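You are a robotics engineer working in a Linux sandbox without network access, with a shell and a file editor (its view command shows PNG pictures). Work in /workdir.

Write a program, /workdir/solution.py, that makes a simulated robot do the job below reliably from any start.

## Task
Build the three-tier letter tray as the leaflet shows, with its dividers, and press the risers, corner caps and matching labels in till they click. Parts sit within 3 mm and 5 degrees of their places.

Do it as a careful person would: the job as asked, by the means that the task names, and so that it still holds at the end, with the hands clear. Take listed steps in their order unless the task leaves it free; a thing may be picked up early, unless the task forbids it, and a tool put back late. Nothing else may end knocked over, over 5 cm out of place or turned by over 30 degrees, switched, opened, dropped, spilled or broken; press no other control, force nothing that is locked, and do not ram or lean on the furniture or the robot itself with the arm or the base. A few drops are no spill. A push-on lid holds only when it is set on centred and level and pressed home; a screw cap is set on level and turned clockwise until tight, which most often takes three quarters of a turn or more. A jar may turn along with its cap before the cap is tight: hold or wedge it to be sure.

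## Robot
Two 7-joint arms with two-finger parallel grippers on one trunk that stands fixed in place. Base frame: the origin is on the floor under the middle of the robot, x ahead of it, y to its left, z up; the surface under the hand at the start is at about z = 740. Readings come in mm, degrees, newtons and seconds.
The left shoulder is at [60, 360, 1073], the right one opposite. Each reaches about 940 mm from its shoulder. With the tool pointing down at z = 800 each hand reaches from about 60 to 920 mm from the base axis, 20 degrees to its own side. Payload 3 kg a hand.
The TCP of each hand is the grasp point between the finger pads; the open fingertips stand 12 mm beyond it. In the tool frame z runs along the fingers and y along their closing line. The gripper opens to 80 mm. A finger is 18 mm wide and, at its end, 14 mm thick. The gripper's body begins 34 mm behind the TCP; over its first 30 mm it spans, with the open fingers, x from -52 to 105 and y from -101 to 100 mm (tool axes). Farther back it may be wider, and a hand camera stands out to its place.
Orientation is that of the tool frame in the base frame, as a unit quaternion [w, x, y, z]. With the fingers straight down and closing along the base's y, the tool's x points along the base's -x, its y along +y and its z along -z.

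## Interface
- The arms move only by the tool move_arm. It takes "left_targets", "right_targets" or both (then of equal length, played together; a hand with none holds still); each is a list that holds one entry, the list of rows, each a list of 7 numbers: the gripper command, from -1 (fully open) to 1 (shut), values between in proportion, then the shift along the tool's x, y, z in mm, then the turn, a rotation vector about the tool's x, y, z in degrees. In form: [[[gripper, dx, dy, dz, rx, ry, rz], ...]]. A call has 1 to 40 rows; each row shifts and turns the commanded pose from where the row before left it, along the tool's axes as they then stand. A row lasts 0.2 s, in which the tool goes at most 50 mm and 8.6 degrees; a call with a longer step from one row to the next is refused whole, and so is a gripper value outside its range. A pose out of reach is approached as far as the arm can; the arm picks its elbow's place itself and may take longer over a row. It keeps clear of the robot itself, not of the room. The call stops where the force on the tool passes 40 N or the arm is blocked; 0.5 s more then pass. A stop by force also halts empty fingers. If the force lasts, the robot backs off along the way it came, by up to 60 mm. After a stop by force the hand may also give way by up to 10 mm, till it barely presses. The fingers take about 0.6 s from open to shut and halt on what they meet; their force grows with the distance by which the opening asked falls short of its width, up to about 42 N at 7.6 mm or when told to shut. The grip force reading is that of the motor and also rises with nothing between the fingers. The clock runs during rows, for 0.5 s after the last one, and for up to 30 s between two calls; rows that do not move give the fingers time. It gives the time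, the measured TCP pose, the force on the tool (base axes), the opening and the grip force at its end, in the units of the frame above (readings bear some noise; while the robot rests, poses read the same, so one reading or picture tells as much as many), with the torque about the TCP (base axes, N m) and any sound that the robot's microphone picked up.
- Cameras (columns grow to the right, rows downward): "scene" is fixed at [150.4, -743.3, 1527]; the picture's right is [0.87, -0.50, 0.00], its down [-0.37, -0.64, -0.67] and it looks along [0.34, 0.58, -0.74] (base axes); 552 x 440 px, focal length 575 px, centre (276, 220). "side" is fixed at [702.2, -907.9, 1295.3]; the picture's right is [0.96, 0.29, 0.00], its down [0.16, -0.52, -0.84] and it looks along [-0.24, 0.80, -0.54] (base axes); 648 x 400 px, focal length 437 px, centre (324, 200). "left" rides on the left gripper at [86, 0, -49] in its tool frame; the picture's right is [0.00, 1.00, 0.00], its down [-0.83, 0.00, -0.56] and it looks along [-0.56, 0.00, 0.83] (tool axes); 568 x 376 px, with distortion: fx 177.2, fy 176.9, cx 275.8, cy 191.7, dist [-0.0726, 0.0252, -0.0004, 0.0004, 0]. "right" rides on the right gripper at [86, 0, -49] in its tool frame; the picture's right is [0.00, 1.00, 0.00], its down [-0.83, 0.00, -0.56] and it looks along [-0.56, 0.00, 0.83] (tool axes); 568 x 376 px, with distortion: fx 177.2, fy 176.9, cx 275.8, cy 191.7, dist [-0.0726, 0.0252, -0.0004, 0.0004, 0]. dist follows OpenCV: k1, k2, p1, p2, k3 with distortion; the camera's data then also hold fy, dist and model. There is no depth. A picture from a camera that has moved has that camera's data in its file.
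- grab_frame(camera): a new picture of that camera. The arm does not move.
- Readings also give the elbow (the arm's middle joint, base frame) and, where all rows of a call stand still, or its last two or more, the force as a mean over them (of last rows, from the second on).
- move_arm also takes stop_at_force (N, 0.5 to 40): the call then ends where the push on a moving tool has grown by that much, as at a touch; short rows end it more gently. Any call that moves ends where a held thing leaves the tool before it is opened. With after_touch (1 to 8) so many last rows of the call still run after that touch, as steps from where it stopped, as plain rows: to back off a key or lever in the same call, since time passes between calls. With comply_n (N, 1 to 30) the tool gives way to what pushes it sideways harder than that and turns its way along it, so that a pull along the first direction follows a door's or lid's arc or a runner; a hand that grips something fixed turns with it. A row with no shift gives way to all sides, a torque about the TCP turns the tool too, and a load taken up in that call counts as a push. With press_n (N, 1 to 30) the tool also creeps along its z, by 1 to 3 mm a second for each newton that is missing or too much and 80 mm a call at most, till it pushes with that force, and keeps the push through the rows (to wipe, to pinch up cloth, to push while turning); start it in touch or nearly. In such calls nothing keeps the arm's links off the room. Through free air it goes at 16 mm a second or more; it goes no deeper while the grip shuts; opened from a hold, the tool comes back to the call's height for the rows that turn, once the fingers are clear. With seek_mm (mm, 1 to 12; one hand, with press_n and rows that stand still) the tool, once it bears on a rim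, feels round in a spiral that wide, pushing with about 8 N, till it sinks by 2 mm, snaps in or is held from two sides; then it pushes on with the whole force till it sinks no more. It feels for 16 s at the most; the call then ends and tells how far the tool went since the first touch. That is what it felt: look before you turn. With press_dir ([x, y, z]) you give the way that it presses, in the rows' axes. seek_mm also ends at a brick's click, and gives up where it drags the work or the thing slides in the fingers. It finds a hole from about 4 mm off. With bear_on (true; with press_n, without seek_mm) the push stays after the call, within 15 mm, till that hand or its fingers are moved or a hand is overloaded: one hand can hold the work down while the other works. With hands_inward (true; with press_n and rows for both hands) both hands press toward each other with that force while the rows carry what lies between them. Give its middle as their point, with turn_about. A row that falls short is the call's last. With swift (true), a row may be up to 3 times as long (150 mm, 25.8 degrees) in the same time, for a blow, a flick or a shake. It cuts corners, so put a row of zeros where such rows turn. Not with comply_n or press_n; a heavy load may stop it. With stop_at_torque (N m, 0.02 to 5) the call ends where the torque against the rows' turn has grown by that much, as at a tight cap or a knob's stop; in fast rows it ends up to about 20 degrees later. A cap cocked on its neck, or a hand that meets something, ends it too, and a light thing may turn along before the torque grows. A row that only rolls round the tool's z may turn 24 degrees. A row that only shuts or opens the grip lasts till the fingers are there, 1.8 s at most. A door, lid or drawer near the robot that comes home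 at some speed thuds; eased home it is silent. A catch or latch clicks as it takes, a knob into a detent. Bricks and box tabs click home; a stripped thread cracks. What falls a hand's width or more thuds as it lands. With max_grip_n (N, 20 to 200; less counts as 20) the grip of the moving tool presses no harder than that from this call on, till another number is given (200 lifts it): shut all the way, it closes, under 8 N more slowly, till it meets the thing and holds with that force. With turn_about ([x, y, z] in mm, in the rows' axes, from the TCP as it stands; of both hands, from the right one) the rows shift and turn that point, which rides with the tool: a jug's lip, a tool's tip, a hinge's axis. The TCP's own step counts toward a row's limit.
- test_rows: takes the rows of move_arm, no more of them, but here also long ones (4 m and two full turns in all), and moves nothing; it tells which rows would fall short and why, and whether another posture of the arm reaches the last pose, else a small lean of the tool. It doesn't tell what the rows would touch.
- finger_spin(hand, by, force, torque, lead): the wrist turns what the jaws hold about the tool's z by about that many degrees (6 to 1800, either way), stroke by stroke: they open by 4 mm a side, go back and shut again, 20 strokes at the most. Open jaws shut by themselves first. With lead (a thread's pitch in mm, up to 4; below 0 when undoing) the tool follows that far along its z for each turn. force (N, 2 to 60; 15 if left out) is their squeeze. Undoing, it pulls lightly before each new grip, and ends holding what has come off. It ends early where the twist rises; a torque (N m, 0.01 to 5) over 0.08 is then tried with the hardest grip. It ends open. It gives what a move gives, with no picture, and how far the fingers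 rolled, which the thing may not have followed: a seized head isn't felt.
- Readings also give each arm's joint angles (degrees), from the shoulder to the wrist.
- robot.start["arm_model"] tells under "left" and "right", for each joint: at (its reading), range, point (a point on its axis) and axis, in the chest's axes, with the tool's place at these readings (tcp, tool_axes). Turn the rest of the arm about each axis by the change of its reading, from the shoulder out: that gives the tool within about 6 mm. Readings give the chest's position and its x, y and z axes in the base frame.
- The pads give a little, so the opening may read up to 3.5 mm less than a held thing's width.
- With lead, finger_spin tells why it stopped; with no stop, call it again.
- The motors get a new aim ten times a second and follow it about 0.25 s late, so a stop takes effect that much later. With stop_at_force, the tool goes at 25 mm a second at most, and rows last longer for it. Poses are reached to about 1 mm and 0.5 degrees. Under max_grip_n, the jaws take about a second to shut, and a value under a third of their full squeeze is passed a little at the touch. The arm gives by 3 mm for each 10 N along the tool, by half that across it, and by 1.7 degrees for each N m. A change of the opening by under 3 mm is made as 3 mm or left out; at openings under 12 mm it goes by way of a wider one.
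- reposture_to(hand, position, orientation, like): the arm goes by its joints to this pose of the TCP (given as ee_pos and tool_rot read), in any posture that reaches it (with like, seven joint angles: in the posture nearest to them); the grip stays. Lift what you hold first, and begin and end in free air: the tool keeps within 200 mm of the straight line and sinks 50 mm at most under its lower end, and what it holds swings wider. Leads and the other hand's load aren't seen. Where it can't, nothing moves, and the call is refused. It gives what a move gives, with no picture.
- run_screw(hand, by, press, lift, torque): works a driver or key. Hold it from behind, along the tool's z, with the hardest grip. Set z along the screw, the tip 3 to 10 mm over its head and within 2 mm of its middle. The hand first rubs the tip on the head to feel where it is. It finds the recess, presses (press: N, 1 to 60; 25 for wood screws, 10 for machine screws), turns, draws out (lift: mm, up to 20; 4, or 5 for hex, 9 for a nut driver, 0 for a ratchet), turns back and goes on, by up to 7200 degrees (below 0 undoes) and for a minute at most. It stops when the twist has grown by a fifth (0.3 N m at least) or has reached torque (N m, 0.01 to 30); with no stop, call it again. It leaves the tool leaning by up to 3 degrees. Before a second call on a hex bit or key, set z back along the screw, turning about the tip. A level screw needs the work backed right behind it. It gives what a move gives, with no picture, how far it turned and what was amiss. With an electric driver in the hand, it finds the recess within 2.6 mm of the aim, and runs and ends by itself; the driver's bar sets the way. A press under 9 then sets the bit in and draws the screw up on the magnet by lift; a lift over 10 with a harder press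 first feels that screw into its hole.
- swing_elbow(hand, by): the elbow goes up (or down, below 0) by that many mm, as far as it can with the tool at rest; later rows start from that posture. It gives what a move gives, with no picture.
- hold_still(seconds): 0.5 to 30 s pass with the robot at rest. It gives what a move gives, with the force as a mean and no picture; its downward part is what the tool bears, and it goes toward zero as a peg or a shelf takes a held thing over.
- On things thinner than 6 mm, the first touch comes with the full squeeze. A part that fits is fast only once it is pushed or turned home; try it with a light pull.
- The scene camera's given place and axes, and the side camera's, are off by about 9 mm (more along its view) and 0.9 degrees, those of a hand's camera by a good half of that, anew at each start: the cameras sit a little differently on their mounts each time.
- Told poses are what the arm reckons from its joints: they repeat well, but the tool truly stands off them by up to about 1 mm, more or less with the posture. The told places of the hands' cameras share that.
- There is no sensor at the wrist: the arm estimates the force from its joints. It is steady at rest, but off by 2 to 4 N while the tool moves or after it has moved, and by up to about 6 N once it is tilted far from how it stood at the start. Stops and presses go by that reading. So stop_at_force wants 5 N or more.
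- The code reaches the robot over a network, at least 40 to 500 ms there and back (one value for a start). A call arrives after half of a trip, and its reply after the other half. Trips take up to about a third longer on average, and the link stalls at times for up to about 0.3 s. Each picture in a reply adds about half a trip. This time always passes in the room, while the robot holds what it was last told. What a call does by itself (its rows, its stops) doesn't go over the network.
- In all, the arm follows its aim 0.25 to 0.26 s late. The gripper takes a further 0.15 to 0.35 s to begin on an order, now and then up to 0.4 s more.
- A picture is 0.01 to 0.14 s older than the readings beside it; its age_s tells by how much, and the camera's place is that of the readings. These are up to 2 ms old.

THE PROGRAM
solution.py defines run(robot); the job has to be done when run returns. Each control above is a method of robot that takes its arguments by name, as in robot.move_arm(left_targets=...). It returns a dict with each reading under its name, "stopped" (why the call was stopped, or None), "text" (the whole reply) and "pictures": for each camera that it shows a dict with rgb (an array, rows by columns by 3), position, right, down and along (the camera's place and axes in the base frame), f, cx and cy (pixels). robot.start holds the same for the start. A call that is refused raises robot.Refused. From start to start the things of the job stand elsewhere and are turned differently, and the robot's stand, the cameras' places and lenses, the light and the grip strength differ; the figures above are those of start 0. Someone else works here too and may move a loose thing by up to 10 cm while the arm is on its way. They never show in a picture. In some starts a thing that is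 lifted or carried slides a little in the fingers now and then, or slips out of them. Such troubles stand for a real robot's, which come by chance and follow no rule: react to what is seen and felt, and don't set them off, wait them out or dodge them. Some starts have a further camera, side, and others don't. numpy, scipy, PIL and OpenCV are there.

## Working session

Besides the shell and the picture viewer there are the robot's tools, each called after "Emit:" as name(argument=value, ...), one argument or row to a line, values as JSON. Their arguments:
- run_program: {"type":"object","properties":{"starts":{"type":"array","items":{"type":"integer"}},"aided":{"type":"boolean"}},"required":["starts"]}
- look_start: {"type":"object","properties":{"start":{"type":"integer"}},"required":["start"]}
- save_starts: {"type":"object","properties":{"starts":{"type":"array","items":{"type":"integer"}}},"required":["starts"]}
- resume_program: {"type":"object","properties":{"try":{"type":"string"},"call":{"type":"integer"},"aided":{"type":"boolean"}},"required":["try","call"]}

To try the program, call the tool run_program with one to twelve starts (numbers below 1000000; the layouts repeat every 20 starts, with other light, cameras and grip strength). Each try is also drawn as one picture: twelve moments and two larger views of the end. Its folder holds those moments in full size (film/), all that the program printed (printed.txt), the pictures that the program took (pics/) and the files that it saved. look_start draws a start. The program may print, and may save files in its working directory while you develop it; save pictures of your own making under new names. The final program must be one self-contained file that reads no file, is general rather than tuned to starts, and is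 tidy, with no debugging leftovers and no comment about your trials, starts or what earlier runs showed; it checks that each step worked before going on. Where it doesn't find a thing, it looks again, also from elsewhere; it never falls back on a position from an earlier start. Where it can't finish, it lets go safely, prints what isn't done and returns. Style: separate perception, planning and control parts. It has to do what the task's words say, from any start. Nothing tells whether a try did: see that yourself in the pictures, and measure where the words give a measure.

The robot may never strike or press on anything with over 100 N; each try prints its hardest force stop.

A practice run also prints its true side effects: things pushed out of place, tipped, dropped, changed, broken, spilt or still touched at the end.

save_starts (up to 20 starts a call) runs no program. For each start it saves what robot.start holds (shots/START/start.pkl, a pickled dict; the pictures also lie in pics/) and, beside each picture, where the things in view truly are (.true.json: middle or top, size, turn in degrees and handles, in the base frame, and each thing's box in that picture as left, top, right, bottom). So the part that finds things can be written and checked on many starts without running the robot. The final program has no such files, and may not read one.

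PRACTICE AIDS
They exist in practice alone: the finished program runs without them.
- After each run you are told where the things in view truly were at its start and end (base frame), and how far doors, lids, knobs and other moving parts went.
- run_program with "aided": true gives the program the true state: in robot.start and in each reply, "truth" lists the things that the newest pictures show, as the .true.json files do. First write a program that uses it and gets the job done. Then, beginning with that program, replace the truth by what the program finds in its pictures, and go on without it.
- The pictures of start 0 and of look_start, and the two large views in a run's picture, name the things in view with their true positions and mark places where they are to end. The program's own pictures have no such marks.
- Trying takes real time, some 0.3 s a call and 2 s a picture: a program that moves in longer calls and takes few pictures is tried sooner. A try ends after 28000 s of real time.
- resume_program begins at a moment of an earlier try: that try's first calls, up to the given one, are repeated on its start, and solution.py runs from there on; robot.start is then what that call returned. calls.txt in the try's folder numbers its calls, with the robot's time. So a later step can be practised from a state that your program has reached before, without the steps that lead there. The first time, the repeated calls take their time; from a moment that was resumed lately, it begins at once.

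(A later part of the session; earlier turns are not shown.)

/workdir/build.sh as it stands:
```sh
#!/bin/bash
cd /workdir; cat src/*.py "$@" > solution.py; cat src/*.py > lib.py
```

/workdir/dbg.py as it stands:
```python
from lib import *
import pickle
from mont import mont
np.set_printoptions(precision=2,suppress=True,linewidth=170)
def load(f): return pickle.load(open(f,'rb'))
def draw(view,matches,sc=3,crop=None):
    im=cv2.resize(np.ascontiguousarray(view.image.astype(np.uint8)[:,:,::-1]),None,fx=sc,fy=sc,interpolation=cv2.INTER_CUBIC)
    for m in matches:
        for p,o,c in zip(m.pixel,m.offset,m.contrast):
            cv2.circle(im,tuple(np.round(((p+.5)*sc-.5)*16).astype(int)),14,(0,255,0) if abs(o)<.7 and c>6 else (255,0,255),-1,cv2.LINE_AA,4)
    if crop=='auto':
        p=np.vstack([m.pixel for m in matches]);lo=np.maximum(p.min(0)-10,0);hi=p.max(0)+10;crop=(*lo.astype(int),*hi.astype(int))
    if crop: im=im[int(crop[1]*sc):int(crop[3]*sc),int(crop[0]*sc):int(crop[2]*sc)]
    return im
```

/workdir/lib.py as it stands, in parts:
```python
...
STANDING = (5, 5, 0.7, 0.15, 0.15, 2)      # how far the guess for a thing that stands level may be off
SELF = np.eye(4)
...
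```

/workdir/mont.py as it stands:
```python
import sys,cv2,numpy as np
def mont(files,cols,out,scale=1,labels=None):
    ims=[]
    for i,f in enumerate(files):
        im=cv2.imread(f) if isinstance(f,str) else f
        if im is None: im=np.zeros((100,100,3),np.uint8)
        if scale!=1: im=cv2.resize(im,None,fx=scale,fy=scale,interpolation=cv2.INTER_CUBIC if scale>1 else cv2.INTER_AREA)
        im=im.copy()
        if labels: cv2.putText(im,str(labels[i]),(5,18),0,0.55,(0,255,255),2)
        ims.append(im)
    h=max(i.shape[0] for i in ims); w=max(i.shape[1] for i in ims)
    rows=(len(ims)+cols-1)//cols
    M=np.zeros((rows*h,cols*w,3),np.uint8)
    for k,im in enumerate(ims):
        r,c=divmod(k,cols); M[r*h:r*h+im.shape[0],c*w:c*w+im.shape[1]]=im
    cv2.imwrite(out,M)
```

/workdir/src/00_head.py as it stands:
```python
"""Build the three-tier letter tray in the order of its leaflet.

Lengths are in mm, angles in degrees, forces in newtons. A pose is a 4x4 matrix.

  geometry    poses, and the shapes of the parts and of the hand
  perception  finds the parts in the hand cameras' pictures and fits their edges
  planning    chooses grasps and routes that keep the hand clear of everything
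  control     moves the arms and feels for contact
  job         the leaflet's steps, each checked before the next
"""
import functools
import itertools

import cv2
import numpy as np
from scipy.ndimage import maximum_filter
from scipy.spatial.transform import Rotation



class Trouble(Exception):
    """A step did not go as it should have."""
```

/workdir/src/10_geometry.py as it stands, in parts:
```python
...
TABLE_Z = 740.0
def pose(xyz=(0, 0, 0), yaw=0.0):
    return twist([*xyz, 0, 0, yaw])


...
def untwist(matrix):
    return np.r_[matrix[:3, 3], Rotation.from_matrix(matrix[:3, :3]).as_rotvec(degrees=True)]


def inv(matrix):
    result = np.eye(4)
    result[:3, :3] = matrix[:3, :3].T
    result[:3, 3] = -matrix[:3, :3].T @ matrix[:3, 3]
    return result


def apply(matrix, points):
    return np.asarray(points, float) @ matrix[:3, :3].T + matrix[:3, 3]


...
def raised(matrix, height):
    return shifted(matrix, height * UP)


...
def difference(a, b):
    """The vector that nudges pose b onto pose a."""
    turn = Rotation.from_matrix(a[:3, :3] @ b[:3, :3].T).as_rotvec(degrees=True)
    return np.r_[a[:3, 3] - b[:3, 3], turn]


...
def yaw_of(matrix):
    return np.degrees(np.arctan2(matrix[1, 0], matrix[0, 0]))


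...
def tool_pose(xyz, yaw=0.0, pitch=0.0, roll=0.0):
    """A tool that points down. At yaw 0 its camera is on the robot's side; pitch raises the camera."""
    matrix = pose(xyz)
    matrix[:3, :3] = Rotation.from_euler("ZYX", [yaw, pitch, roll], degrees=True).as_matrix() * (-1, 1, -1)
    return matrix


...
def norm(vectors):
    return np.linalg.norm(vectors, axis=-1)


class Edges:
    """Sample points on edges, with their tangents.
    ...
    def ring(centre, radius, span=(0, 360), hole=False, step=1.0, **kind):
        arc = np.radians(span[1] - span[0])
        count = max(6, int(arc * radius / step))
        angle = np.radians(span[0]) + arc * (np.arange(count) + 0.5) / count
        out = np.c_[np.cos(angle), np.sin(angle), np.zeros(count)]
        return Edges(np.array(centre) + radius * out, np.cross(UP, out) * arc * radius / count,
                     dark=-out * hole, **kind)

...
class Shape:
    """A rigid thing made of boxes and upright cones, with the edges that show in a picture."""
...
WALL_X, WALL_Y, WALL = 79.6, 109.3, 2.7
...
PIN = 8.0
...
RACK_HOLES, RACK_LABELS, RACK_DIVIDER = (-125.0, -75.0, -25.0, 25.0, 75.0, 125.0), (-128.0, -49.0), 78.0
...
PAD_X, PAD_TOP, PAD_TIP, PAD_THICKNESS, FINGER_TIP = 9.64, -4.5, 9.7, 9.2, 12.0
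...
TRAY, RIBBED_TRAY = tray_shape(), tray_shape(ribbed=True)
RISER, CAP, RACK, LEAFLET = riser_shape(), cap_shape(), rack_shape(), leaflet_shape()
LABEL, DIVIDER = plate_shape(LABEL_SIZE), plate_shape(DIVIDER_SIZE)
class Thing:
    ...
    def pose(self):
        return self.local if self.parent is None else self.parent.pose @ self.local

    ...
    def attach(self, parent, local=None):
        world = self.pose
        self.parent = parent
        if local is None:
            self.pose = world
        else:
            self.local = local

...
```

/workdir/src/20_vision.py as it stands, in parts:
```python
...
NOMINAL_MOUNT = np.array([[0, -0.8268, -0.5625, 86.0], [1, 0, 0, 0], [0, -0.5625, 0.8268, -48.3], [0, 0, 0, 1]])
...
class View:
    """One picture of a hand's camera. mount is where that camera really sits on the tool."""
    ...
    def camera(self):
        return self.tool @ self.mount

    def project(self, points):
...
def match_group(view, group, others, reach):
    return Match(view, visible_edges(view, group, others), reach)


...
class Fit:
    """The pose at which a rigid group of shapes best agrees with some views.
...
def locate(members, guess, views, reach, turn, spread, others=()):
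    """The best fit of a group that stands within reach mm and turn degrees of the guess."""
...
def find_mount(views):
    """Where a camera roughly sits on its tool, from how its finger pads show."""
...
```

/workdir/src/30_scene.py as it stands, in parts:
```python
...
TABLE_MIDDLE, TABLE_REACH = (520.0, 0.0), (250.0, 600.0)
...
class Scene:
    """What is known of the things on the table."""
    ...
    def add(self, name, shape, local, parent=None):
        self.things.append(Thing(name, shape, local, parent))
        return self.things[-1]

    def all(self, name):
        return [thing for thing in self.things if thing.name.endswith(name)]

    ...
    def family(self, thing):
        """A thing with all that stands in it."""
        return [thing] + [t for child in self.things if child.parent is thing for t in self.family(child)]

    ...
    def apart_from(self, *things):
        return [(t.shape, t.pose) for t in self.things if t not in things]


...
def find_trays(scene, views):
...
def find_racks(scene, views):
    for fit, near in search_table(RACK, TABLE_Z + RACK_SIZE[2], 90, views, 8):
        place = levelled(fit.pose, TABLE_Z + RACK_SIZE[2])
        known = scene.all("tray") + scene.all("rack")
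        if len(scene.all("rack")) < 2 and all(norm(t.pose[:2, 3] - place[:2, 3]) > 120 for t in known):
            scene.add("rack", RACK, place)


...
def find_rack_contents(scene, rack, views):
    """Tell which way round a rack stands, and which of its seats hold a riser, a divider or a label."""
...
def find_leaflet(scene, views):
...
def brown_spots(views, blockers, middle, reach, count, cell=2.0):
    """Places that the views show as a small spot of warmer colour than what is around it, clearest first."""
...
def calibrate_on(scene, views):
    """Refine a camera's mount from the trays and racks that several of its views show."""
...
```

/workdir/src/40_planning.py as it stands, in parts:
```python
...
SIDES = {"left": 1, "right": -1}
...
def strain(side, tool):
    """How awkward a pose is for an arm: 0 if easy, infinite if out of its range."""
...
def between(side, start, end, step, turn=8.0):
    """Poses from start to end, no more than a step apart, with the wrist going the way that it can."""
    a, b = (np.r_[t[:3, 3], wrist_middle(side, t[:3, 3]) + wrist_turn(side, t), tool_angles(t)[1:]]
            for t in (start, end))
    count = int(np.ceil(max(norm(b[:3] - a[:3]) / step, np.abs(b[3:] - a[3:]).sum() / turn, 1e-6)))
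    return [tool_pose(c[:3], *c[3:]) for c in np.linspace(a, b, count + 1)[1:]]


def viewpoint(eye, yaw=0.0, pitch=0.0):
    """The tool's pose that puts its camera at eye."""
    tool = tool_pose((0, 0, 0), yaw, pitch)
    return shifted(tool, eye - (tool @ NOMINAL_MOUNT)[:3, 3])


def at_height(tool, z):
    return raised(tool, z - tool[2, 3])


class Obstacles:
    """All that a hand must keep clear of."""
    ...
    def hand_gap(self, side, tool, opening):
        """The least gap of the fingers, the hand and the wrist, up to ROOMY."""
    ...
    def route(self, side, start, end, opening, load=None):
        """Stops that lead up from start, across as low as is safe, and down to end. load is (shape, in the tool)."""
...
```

```bash
cd /workdir && cat >> src/40_planning.py <<'EOF'


# How each part is held: the opening to come in with, the opening read while it is held, and how
# far over the part's origin the fingertips stay.
Grip = collections.namedtuple("Grip", "opening width tip")
GRIPS = {RISER: Grip(28, 13.1, 19.0), CAP: Grip(28, 16.7, 2.5), LABEL: Grip(18, 4.1, 13.0),
         DIVIDER: Grip(18, 2.3, 24.0), TRAY: Grip(20, 2.0, 6.0), RIBBED_TRAY: Grip(20, 2.0, 6.0)}
ALL_ROUND = range(0, 360, 15)
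SYMMETRY = {RISER: ALL_ROUND, CAP: ALL_ROUND, LABEL: (0, 180), DIVIDER: (0, 180), TRAY: (0,), RIBBED_TRAY: (0,)}
Plan = collections.namedtuple("Plan", "cost side grasp seat")


def tool_over(point, floor, yaw, pitch):
    """A tool straight above this point, with its fingertips down to the height floor."""
    lowest = FINGER_TIP * np.cos(np.radians(pitch)) + PAD_X * abs(np.sin(np.radians(pitch)))
    return tool_pose((*point[:2], floor + lowest), yaw, pitch)


def grasps(part):
    """The poses at which the fingers could close on a part as it stands, each with what speaks against it."""
    where, floor = part.pose, part.pose[2, 3] + GRIPS[part.shape].tip
    if part.shape in (TRAY, RIBBED_TRAY):
        for x, turn in itertools.product((-WALL_X, WALL_X), (-90, 90)):
            point = apply(where, (x, -12 * np.sign(turn), 0))
            yield tool_over(point, floor, yaw_of(where) + turn, 0), max(0, point[0] - 500) / 100
    else:
        for turn, pitch in itertools.product(SYMMETRY[part.shape], (0, -12, 12, -24, 24)):
            yield tool_over(where[:3, 3], floor, yaw_of(where) + turn, pitch), abs(pitch) / 8


def best_seating(obstacles, side, shape, held, seat, known=None):
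    """The best way for a hand to bring what it holds into a seat: its cost, and the part's pose there."""
    known = {} if known is None else known
    best = (np.inf, None)
    for turn in SYMMETRY[shape]:
        where = seat @ pose(yaw=turn)
        tool = where @ inv(held)
        key = (side, *np.round(tool[:3].ravel(), 1))
        if key not in known:
            known[key] = strain(side, tool)
            if known[key] < best[0]:
                known[key] = obstacles.cost(side, tool, GRIPS[shape].width + 8)
            else:
                del known[key]
                continue
        if known[key] < best[0]:
            best = (known[key], where)
    return best


def plan_transfer(scene, part, seat, sides=tuple(SIDES)):
    """The best arm and grasp for taking a part to a seat, or None."""
    obstacles = Obstacles(scene.apart_from(*scene.family(part)))
    options = sorted(((penalty + strain(side, tool), penalty, side, tool)
                      for tool, penalty in grasps(part) for side in sides), key=lambda option: option[0])
    best, known = Plan(np.inf, None, None, None), {}
    for least, penalty, side, tool in options:
        if least >= best.cost:
            break
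        cost = penalty + obstacles.cost(side, tool, GRIPS[part.shape].opening)
        if cost < best.cost:
            more, where = best_seating(obstacles, side, part.shape, inv(tool) @ part.pose, seat, known)
            if cost + more < best.cost:
                best = Plan(cost + more, side, tool, where)
    return best if best.side else None
EOF
sed -i 's/^import functools/import collections\nimport functools/' src/00_head.py
cat > src/50_control.py <<'EOF'


# ========================================================================= control

GIVE = 0.3                  # mm that the arm gives for each newton


class Arm:
    """One arm with its gripper and camera. Every move is reckoned from where the tool was last measured."""

    def __init__(self, robot, side):
        self.robot, self.side = robot, side
        self._read(robot.start)
        self.asked_opening = self.opening
        self.mount = NOMINAL_MOUNT
        self.camera_offset = robot.start["pictures"][side]["position"] - (self.tool @ NOMINAL_MOUNT)[:3, 3]

    def _read(self, reply):
        w, x, y, z = reply[self.side + "_tool_rot"]
        self.tool = pose(reply[self.side + "_ee_pos"])
        self.tool[:3, :3] = Rotation.from_quat([x, y, z, w]).as_matrix()
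        self.force = np.array(reply[self.side + "_force"])
        self.opening = reply[self.side + "_opening"]
        self.heard = reply.get("heard") or ""

    def _play(self, poses, **options):
        """Send the poses as rows; give why they were cut short, if they were."""
        command = float(np.clip(1 - self.asked_opening / 40, -1, 1))
        rows = [[command, *map(float, untwist(inv(a) @ b))] for a, b in zip([self.tool] + poses, poses)]
        for first in range(0, len(rows), 40):
            reply = self.robot.move_arm(**{self.side + "_targets": [rows[first:first + 40]]}, **options)
            self._read(reply)
            if reply["stopped"] or "out of reach" in reply["text"]:
                return reply["stopped"] or "out of reach"
        return None

    def move(self, *stops, step=45.0, **options):
        """Go through free air."""
        stops = [self.tool, *stops]
        poses = [p for a, b in zip(stops, stops[1:]) for p in between(self.side, a, b, step)]
        stopped = self._play(poses + poses[-1:], **options)
        if stopped:
            raise Trouble(f"the {self.side} arm was stopped: {stopped}")

    def settle_at(self, goal, tolerance=0.25):
        """Come down to a pose in small steps, each of which makes up for what the last one fell short."""
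        self.move(raised(goal, 4), step=5.0, stop_at_force=10)
        for height in (2.5, 1.5, 0.7, 0, 0, 0):
            self.move(raised(goal, height))
            if height < 1 and norm(difference(goal, self.tool)[:2]) < tolerance:
                break

    def touch(self, depth, force=5.0):
        """Creep down by at most depth; give whether something stopped the tool."""
        poses = between(self.side, self.tool, raised(self.tool, -depth), 1.0)
        return bool(self._play(poses, stop_at_force=force))

    def press(self, force, **options):
        """Push straight down and ease off again; give whether a click was heard."""
        self._play([self.tool] * 10, press_n=force, press_dir=list(-self.tool[2, :3]), **options)
        clicked = bool(self.heard)
        self.ease_off()
        return clicked

    def ease_off(self):
        self._play([raised(self.tool, 0.9 * GIVE * max(self.force[2], 0))] * 2)

    def grip(self, opening):
        self.asked_opening = opening
        self._play([self.tool])

    def look(self):
        picture = self.robot.grab_frame(camera=self.side)["pictures"][self.side]
        return View(picture, self.opening, self.mount, self.camera_offset)
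EOF
cat >> src/30_scene.py <<'EOF'


def find_caps(scene, views, middle=TABLE_MIDDLE, reach=(280, 560)):
    """Add the caps that are not known yet."""
    blockers = [(t.shape, t.pose, 2.0) for t in scene.things if t.shape not in (RACK, RISER, CAP)]
    for spot, contrast in brown_spots(views, blockers, middle, reach, 6):
        if contrast > 0.35 and len(scene.all("cap")) < 4 and all(
                norm(cap.pose[:2, 3] - spot[:2]) > 15 for cap in scene.all("cap")):
            scene.add("cap", CAP, pose((*spot[:2], TABLE_Z + PIN)))
            for rack in scene.all("rack"):
                for x in RACK_HOLES:
                    if norm(apply(rack.pose, (x, rack.row, 0))[:2] - spot[:2]) < 7:
                        scene.things[-1].attach(rack, pose((x, rack.row, 0)))
EOF
cat > src/60_job.py <<'EOF'


# ============================================================================= job

# Where a camera looks from: x, y (to the arm's own side), z, the tool's yaw (likewise) and the opening.
SURVEY = [(470, 450, 1060, 0, 80), (430, 230, 1060, 0, 30), (490, 90, 1050, -90, 80),
          (540, 190, 990, 0, 50), (350, 190, 990, 0, 80)]


class Job:
    def __init__(self, robot):
        self.arms = {side: Arm(robot, side) for side in SIDES}
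        self.scene = Scene()

    def travel(self, arm, goal, load=None):
        obstacles = Obstacles(self.scene.apart_from(*(self.scene.family(load) if load else ())))
        carried = load and (load.shape, inv(arm.tool) @ load.pose)
        arm.move(*obstacles.route(arm.side, arm.tool, goal, max(arm.opening, arm.asked_opening), carried))

    def park(self, arm):
        rest = tool_pose((330, 500 * SIDES[arm.side], 1060))
        if norm(rest[:3, 3] - arm.tool[:3, 3]) > 20:
            arm.move(at_height(arm.tool, max(1040, arm.tool[2, 3])), rest)

    def survey(self):
        views = {side: [] for side in SIDES}
        for arm in self.arms.values():
            self.park(arm)
        for side, arm in self.arms.items():
            for x, y, z, yaw, arm.asked_opening in SURVEY:
                eye = viewpoint((x, y * SIDES[side], z), yaw * SIDES[side], 20)
                arm.move(eye)
                arm.move(eye)
                views[side].append(arm.look())
            self.park(arm)
            arm.mount, _ = find_mount(views[side])
        everywhere = views["left"] + views["right"]
        for _ in range(2):
            if len(self.scene.all("tray") + self.scene.all("rack")) < 5:
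                find_trays(self.scene, everywhere)
                find_racks(self.scene, everywhere)
                for side, arm in self.arms.items():
                    arm.mount, _ = calibrate_on(self.scene, views[side])
        for rack in self.scene.all("rack"):
            find_rack_contents(self.scene, rack, everywhere)
        find_leaflet(self.scene, everywhere)
        find_caps(self.scene, everywhere)
        return views
EOF
cat > dev/hook.py <<'EOF'


import pickle, time
np.set_printoptions(precision=2, suppress=True, linewidth=200)
_look = Arm.look
LOG = []
def _saving_look(self, tag=''):
    picture = self.robot.grab_frame(camera=self.side)["pictures"][self.side]
    view = View(picture, self.opening, self.mount, self.camera_offset)
    view.raw = dict(pic=picture, open=self.opening, mount=self.mount, offset=self.camera_offset, side=self.side)
    LOG.append(view.raw)
    return view
Arm.look = _saving_look
def dump_scene(scene):
    return [(t.name, t.pose, scene.things.index(t.parent) if t.parent else None, getattr(t, 'row', None)) for t in scene.things]
EOF
cat > dev/s2.py <<'EOF'

def run(robot):
    job=Job(robot); t=time.process_time()
    views=job.survey()
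    sc=job.scene
    print(len(sc.things),'cpu',round(time.process_time()-t),[ (c.pose[:2,3].round().tolist(),c.parent is not None) for c in sc.all('cap')])
    out={s:[v.raw for v in views[s]] for s in views}; out['truth']=robot.start.get('truth'); out['scene']=dump_scene(sc); out['mount']={s:a.mount for s,a in job.arms.items()}; out['caps']=[]
    for side,arm in job.arms.items():
        for c in sc.all('cap'):
            if c.parent is None and (c.pose[1,3]>sc['teal tray'].pose[1,3])==(side=='left'):
                ob=Obstacles(sc.apart_from()); L=[]
                arm.grip(50)
                for yaw in (0,-90*SIDES[side]):
                    for h in range(60,200,15):
                        g=tool_pose(c.pose[:3,3]+(0,0,h),yaw)@pose((-30,0,0))
                        if ob.hand_gap(side,g,50)>10: break
                    job.travel(arm,g); arm.move(g); L.append(arm.look().raw)
                out['caps'].append((c.pose,L))
        job.park(arm)
    pickle.dump(out,open('survey.pkl','wb'))
EOF
./build.sh dev/hook.py dev/s2.py; python -c "import solution"
```

```text
(no output)
```

Emit:
run_program(
  starts=[1,6,8],
  aided=true,
)

```text
start 1: the program ran to its end; ended at 112 s after 57 calls; force stops 0; side effects: none; picture: runs/012_start1/film.png
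truly, at the start (base frame, mm): teal letter tray middle [490.0, 20.0, 756.0], turned -90.0 degrees; orange letter tray middle [466.0, 447.0, 755.0], turned -110.0 degrees; cream letter tray middle [506.0, -344.0, 755.0], turned -84.0 degrees; tray divider middle [528.0, 227.0, 765.0], turned 0.0 degrees; tray divider middle [528.0, -187.0, 765.0], turned 0.0 degrees; aluminium riser middle [325.0, 173.0, 777.0], turned -90.0 degrees; aluminium riser middle [325.0, -133.0, 777.0], turned -90.0 degrees; aluminium riser middle [375.0, 173.0, 777.0], turned -90.0 degrees; aluminium riser middle [375.0, -133.0, 777.0], turned -90.0 degrees; teal label tab middle [322.0, 227.0, 760.0], turned 0.0 degrees; aluminium riser middle [425.0, 173.0, 777.0], turned -90.0 degrees; aluminium riser middle [425.0, -133.0, 777.0], turned -90.0 degrees; aluminium riser middle [475.0, 173.0, 777.0], turned -90.0 degrees; aluminium riser middle [475.0, -133.0, 777.0], turned -90.0 degrees; orange label tab middle [322.0, -187.0, 760.0], turned 0.0 degrees; corner cap middle [445.0, 278.0, 749.0], turned 25.0 degrees
truly, at the end (base frame, mm): teal letter tray middle [490.0, 20.0, 756.0], turned -90.0 degrees; orange letter tray middle [466.0, 447.0, 755.0], turned -110.0 degrees; cream letter tray middle [506.0, -344.0, 755.0], turned -84.0 degrees; tray divider middle [528.0, 227.0, 765.0], turned 0.0 degrees; tray divider middle [528.0, -187.0, 765.0], turned 0.0 degrees; aluminium riser middle [325.0, 173.0, 777.0], turned -90.0 degrees; aluminium riser middle [325.0, -133.0, 777.0], turned -90.0 degrees; aluminium riser middle [375.0, 173.0, 777.0], turned -90.0 degrees; aluminium riser middle [375.0, -133.0, 777.0], turned -90.0 degrees; teal label tab middle [322.0, 227.0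, 760.0], turned 0.0 degrees; aluminium riser middle [425.0, 173.0, 777.0], turned -90.0 degrees; aluminium riser middle [425.0, -133.0, 777.0], turned -90.0 degrees; aluminium riser middle [475.0, 173.0, 777.0], turned -90.0 degrees; aluminium riser middle [475.0, -133.0, 777.0], turned -90.0 degrees; orange label tab middle [322.0, -187.0, 760.0], turned 0.0 degrees; corner cap middle [445.0, 278.0, 749.0], turned 25.0 degrees
23 cpu 22 [([573.0, 174.0], True), ([322.0, -222.0], False), ([444.0, 276.0], False), ([514.0, -82.0], False)]

start 6: the program ran to its end; ended at 113 s after 64 calls; force stops 0; side effects: none; picture: runs/012_start6/film.png
truly, at the start (base frame, mm): teal letter tray middle [490.0, 20.0, 756.0], turned -87.0 degrees; orange letter tray middle [504.0, 480.0, 755.0], turned 130.0 degrees; cream letter tray middle [439.0, -376.0, 755.0], turned 74.0 degrees; tray divider middle [527.0, 230.0, 765.0], turned 1.0 degrees; tray divider middle [528.0, -187.0, 765.0], turned 0.0 degrees; aluminium riser middle [325.0, 174.0, 777.0], turned -89.0 degrees; aluminium riser middle [325.0, -133.0, 777.0], turned -90.0 degrees; aluminium riser middle [375.0, 174.0, 777.0], turned -89.0 degrees; aluminium riser middle [375.0, -133.0, 777.0], turned -90.0 degrees; teal label tab middle [321.0, 228.0, 760.0], turned 1.0 degrees; aluminium riser middle [425.0, 175.0, 777.0], turned -89.0 degrees; aluminium riser middle [425.0, -133.0, 777.0], turned -90.0 degrees; aluminium riser middle [475.0, 176.0, 777.0], turned -89.0 degrees; aluminium riser middle [475.0, -133.0, 777.0], turned -90.0 degrees; orange label tab middle [322.0, -187.0, 760.0], turned 0.0 degrees; corner cap middle [454.0, 285.0, 749.0], turned 38.0 degrees
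truly, at the end (base frame, mm): teal letter tray middle [403.0, 29.0, 756.0], turned -86.0 degrees; orange letter tray middle [504.0, 480.0, 755.0], turned 130.0 degrees; cream letter tray middle [439.0, -376.0, 755.0], turned 74.0 degrees; tray divider middle [527.0, 230.0, 765.0], turned 1.0 degrees; tray divider middle [528.0, -187.0, 765.0], turned 0.0 degrees; aluminium riser middle [325.0, 174.0, 777.0], turned -89.0 degrees; aluminium riser middle [325.0, -133.0, 777.0], turned -90.0 degrees; aluminium riser middle [375.0, 174.0, 777.0], turned -89.0 degrees; aluminium riser middle [375.0, -133.0, 777.0], turned -90.0 degrees; teal label tab middle [321.0, 228.0, 760.0], turned 1.0 degrees; aluminium riser middle [425.0, 175.0, 777.0], turned -89.0 degrees; aluminium riser middle [425.0, -133.0, 777.0], turned -90.0 degrees; aluminium riser middle [475.0, 176.0, 777.0], turned -89.0 degrees; aluminium riser middle [475.0, -133.0, 777.0], turned -90.0 degrees; orange label tab middle [322.0, -187.0, 760.0], turned 0.0 degrees; corner cap middle [454.0, 285.0, 749.0], turned 38.0 degrees
23 cpu 16 [([542.0, -214.0], False), ([632.0, -222.0], False), ([562.0, 146.0], False), ([454.0, 284.0], False)]

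start 8: the program ran to its end; ended at 142 s after 64 calls; force stops 0; side effects: none; picture: runs/012_start8/film.png
truly, at the start (base frame, mm): teal letter tray middle [490.0, 70.0, 756.0], turned -90.0 degrees; orange letter tray middle [511.0, 505.0, 755.0], turned 71.0 degrees; cream letter tray middle [427.0, -389.0, 755.0], turned 122.0 degrees; tray divider middle [528.0, 277.0, 765.0], turned 0.0 degrees; tray divider middle [528.0, -137.0, 765.0], turned 0.0 degrees; aluminium riser middle [325.0, 223.0, 777.0], turned -90.0 degrees; aluminium riser middle [325.0, -83.0, 777.0], turned -90.0 degrees; aluminium riser middle [375.0, 223.0, 777.0], turned -90.0 degrees; aluminium riser middle [375.0, -83.0, 777.0], turned -90.0 degrees; teal label tab middle [322.0, 277.0, 760.0], turned 0.0 degrees; aluminium riser middle [425.0, 223.0, 777.0], turned -90.0 degrees; aluminium riser middle [425.0, -83.0, 777.0], turned -90.0 degrees; aluminium riser middle [475.0, 223.0, 777.0], turned -90.0 degrees; aluminium riser middle [475.0, -83.0, 777.0], turned -90.0 degrees; orange label tab middle [322.0, -137.0, 760.0], turned 0.0 degrees; corner cap middle [508.0, 322.0, 749.0], turned -95.0 degrees
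truly, at the end (base frame, mm): teal letter tray middle [490.0, 70.0, 756.0], turned -90.0 degrees; orange letter tray middle [511.0, 505.0, 755.0], turned 71.0 degrees; cream letter tray middle [427.0, -389.0, 755.0], turned 122.0 degrees; tray divider middle [528.0, 277.0, 765.0], turned 0.0 degrees; tray divider middle [528.0, -137.0, 765.0], turned 0.0 degrees; aluminium riser middle [325.0, 223.0, 777.0], turned -90.0 degrees; aluminium riser middle [325.0, -83.0, 777.0], turned -90.0 degrees; aluminium riser middle [375.0, 223.0, 777.0], turned -90.0 degrees; aluminium riser middle [375.0, -83.0, 777.0], turned -90.0 degrees; teal label tab middle [322.0, 277.0, 760.0], turned 0.0 degrees; aluminium riser middle [425.0, 223.0, 777.0], turned -90.0 degrees; aluminium riser middle [425.0, -83.0, 777.0], turned -90.0 degrees; aluminium riser middle [475.0, 223.0, 777.0], turned -90.0 degrees; aluminium riser middle [475.0, -83.0, 777.0], turned -90.0 degrees; orange label tab middle [322.0, -137.0, 760.0], turned 0.0 degrees; corner cap middle [508.0, 322.0, 749.0], turned -95.0 degrees
23 cpu 15 [([514.0, -54.0], False), ([572.0, 308.0], False), ([508.0, 320.0], False), ([658.0, -58.0], False)]
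```

```bash
cd /workdir && cat >> dbg.py <<'EOF'
def V(r): return View(r['pic'],r['open'],r['mount'],r['offset'])
def crop_at(v,p,r=30,sc=4,matches=()):
    px=v.project(np.array(p,float)).astype(int); x0,y0=np.clip(px-r,0,(568-2*r,376-2*r))
    return draw(v,matches,sc,(x0,y0,x0+2*r,y0+2*r))
SHAPES={'teal tray':TRAY,'orange tray':TRAY,'cream tray':RIBBED_TRAY,'rack':RACK,'riser':RISER,'cap':CAP,'divider':DIVIDER,'leaflet':LEAFLET}
def scene_of(L):
    sc=Scene()
    for n,p,par,row in L: t=sc.add(n,SHAPES.get(n,LABEL),p); t.row=row
    for t,(n,p,par,row) in zip(sc.things,L):
        if par is not None: t.attach(sc.things[par])
    return sc
EOF
python - <<'EOF'
from dbg import *
ims=[]
for n in (1,6,8):
    d=load(f'runs/012_start{n}/survey.pkl')
    for p,L in d['caps']:
        for r in L: ims.append(crop_at(V(r),p[:3,3]+(0,0,3),30,4))
mont(ims,6,'v/a.png')
EOF
```

```text
(no output)
```

View /workdir/v/a.png

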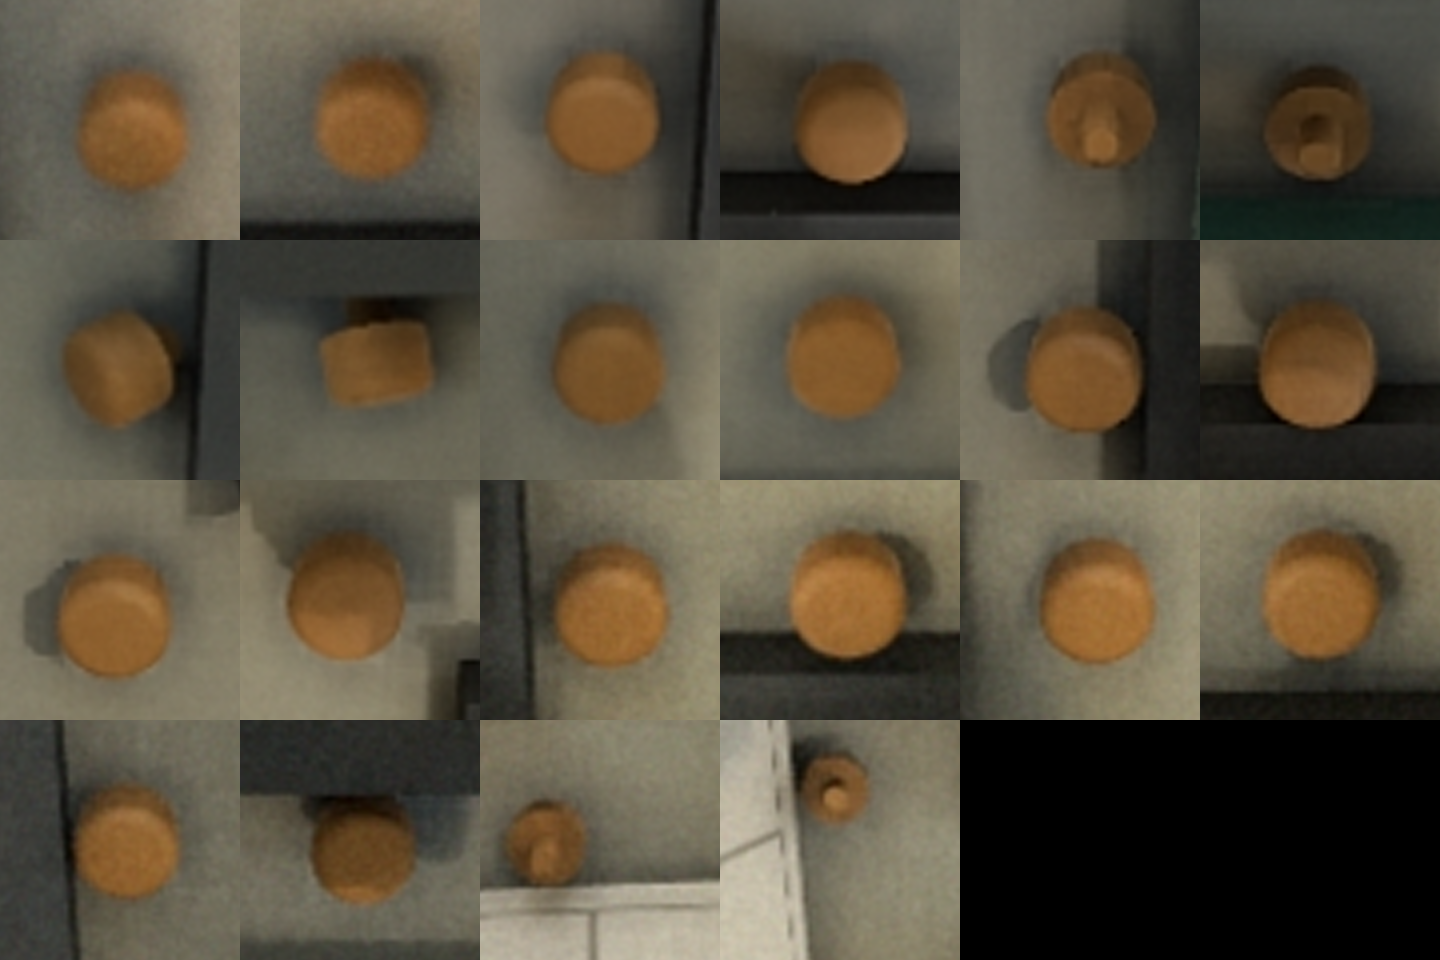

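```bash
cd /workdir
python - <<'EOF'
from dbg import *
ims=[]
for f in ['008_start0/cap_held','008_start0/cap_grasped','009_start0/r2_held','009_start0/r2_pressed','009_start0/r3_hover0','009_start0/label_held']:
    r=load(f'runs/{f}.pkl'); v=V(r)
    ims.append(draw(v,[],6,(236,150,316,320)))
mont(ims,6,'v/a.png',0.62)
EOF
```

```text
(no output)
```

View /workdir/v/a.png

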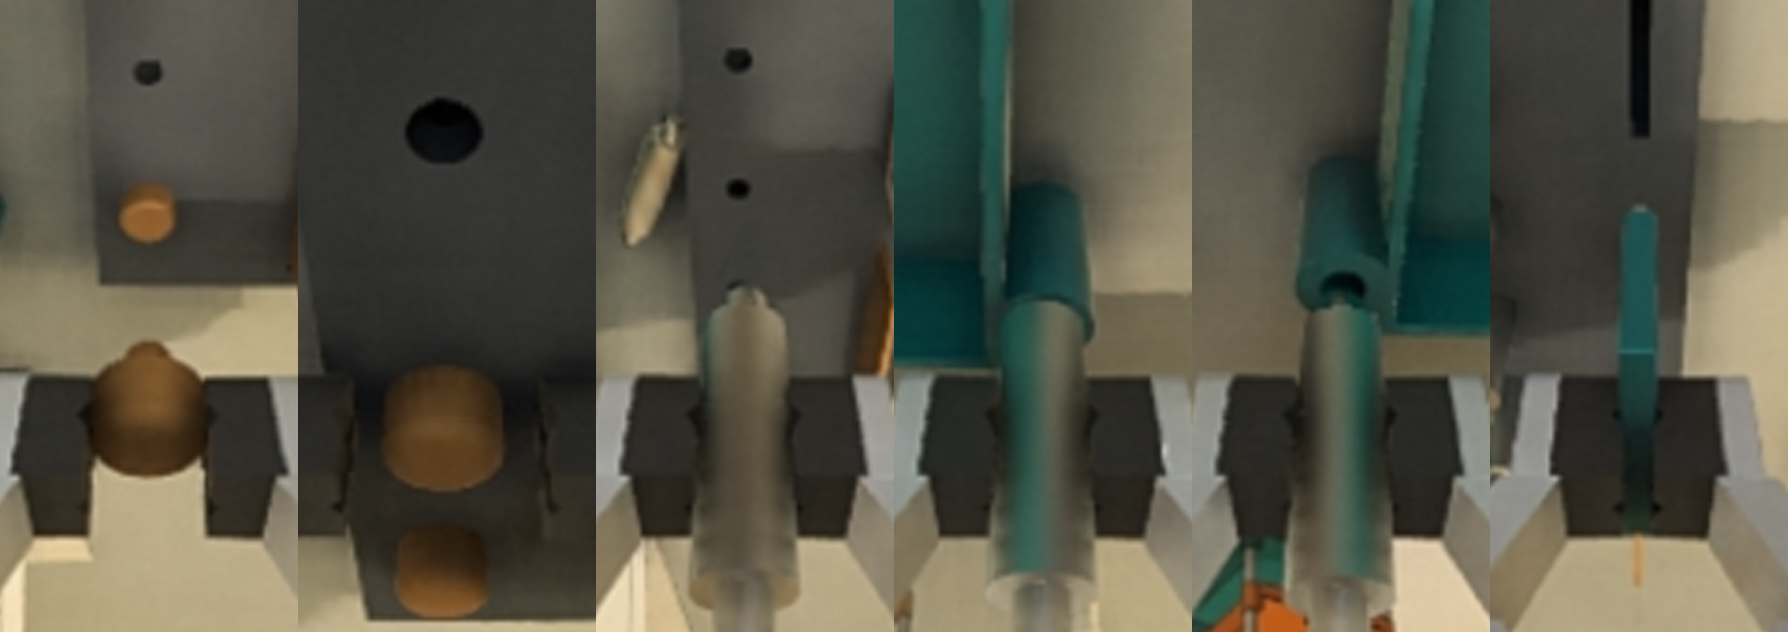

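```bash
cd /workdir && python - <<'EOF'
from dbg import *
ims=[]
for f,p in [('009_start0/label_pre',(425,123)),('009_start0/label_pre',(375,123)),('009_start0/r3_pre',(375,123)),('009_start0/r1_above',(475,123)),('009_start0/r1_pre',(475,123))]:
    r=load(f'runs/{f}.pkl'); v=V(r)
    P=pose((p[0]-.3,p[1]+.5,754))
    m=match_group(v,[(RISER,P)],[],1.5)
    ims.append(crop_at(v,(*p,790),60,5)); ims.append(crop_at(v,(*p,790),60,5,[m]))
mont(ims[0::2][:3]+ims[1::2][:3],3,'v/a.png',0.9)
EOF
```

```text
(no output)
```

View /workdir/v/a.png

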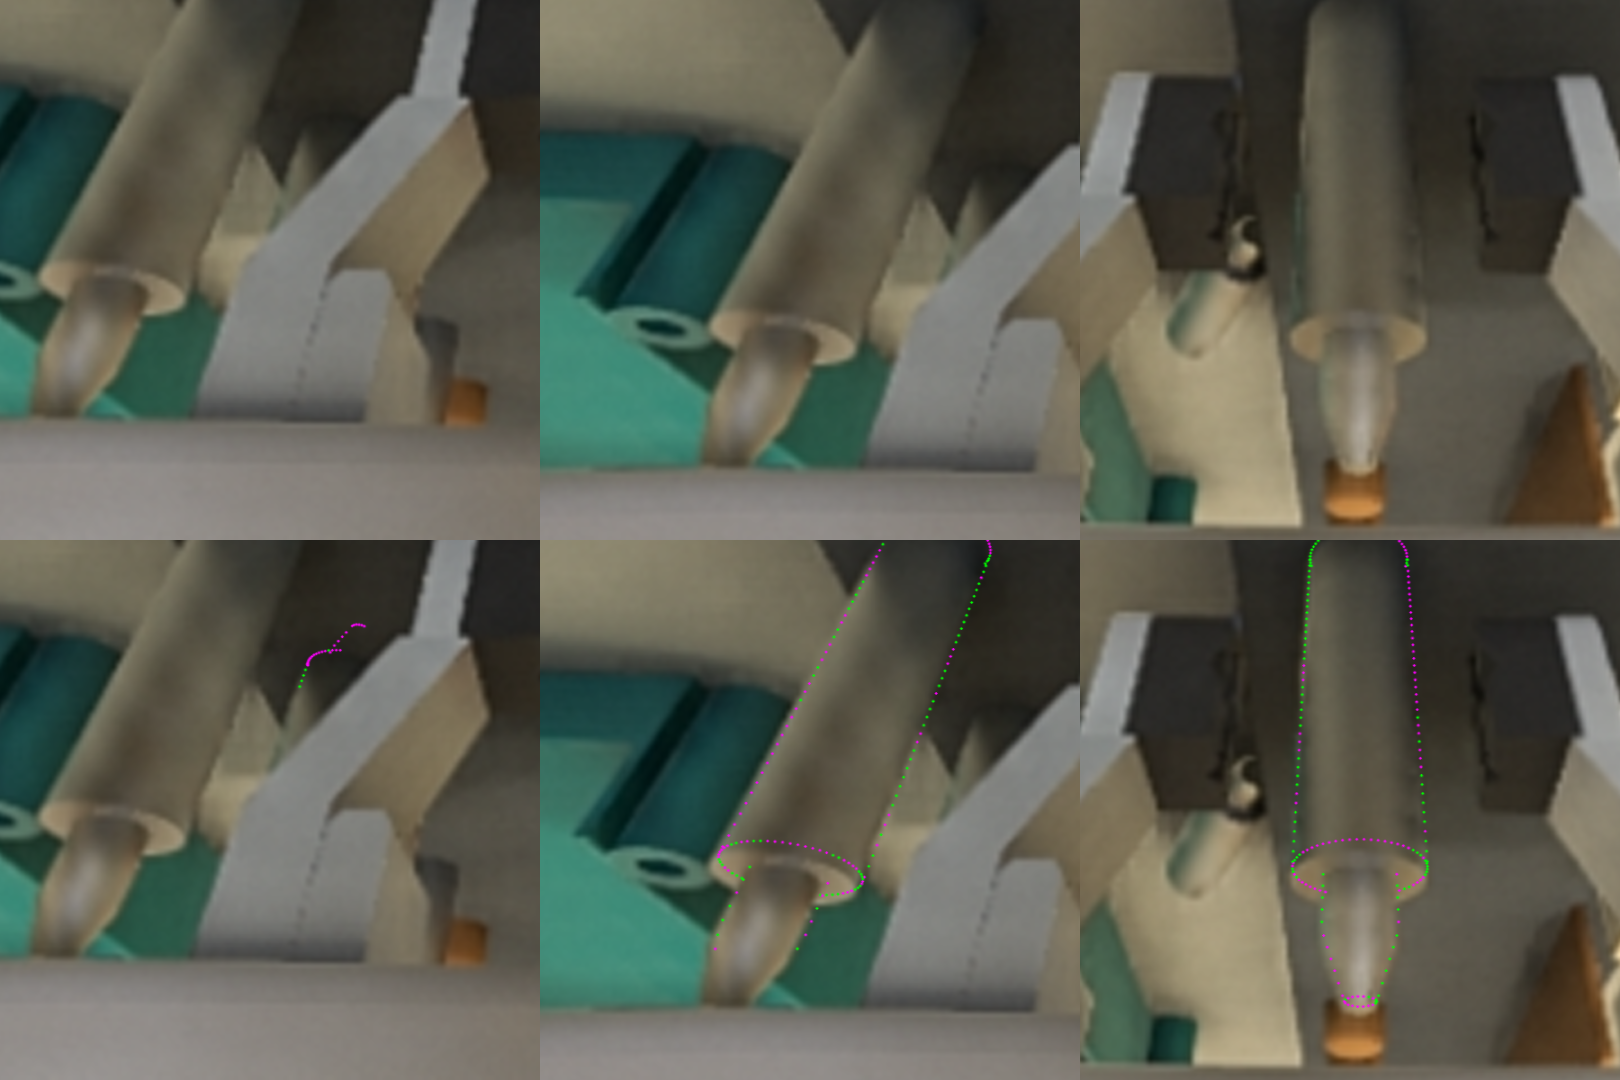

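```bash
cd /workdir && cat > t9.py <<'EOF'
from dbg import *
from scipy.optimize import minimize
def riser(body,top,rt,tap,r=7,rp=3.8):
    cones=[(0,0,0,body,r,r),(0,0,body,top-tap,rp,rp),(0,0,top-tap,top,rp,rt)]
    edges=[Edges.ring((0,0,body),r,step=.7),Edges.ring((0,0,0),r,step=.7,weight=.5),Edges.ring((0,0,top),rt,step=.5)]
    return Shape(cones=cones,edges=edges,outlined=range(3))
D=[]
for f,ps in [('label_pre',[375]),('label_above',[375,425]),('r3_pre',[375]),('r3_above',[375]),('r1_above',[475]),('r1_pre',[475]),('r2_pre',[425]),('r2_above',[425]),('r0_pre',[525]),('r0_above',[525])]:
    v=V(load(f'runs/009_start0/{f}.pkl'))
    rack=locate([(RACK,SELF)],pose((500,150,754)),[v],4,1,STANDING,[(RISER,pose((x,123,754))) for x in (375,425,475,525)]+[(DIVIDER,pose((578,177,746)))])
    for p in ps: D.append((v,pose((p-.3,123.5,754))))
def cost(q,show=False):
    S=riser(*q); tot=0
    for v,P in D:
        f=Fit([(S,SELF)],P,[v],(.4,.5,.15,.3,.3,.01),(2,1.5))
        m=f.matches[0]; tot+=(m.share*np.exp(-(m.offset/.5)**2)*np.clip(m.contrast/8-.5,0,1)).sum()/m.share.sum()
        if show: print(difference(f.pose,P),round(f.score,2))
    return -tot/len(D)
q=np.array([43,53.4,1.8,6,7,3.8])
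for it in range(2):
  for i,st in enumerate([.25,.25,.2,.7,.1,.1]):
    c=[cost(q+np.eye(6)[i]*st*k) for k in range(-3,4)]
    q[i]+=st*(np.argmin(c)-3); print(i,q[i].round(2),np.array(c).round(3)*-100)
cost(q,True)
EOF
python t9.py | tail -17
```

```text
0 42.5 [50.5 58.2 63.3 64.8 62.2 58.2 52.4]
1 53.4 [58.8 59.2 61.9 64.8 63.  59.7 58.8]
2 1.4 [61.2 62.8 64.9 64.8 62.7 60.2 58.3]
3 4.6 [64.1 64.2 65.  64.9 63.9 63.2 62.9]
4 7.0 [46.7 54.4 61.3 65.  64.5 60.1 53.4]
5 3.6 [63.  63.9 64.7 65.  64.5 63.4 62.3]
[-0.26 -0.23 -0.02  0.01 -0.05 -0.  ] 0.83
[ 0.08 -0.21  0.09  0.08  0.03 -0.  ] 0.81
[ 0.05 -0.29  0.03  0.11 -0.03 -0.  ] 0.64
[ 0.27 -0.18  0.07  0.03 -0.12 -0.  ] 0.74
[ 0.3  -0.11  0.08  0.15 -0.08  0.  ] 0.8
[ 0.29  0.03  0.15 -0.01  0.04 -0.  ] 0.9
[-0.02  0.02  0.09  0.06 -0.04  0.  ] 0.72
[ 0.04 -0.36  0.12 -0.04 -0.04  0.  ] 0.65
[ 0.44 -0.3   0.04  0.04 -0.14  0.  ] 0.9
[-0.02  0.05  0.12 -0.02 -0.09  0.  ] 0.73
[ 0.12  0.23  0.1   0.05 -0.03 -0.  ] 0.9
```

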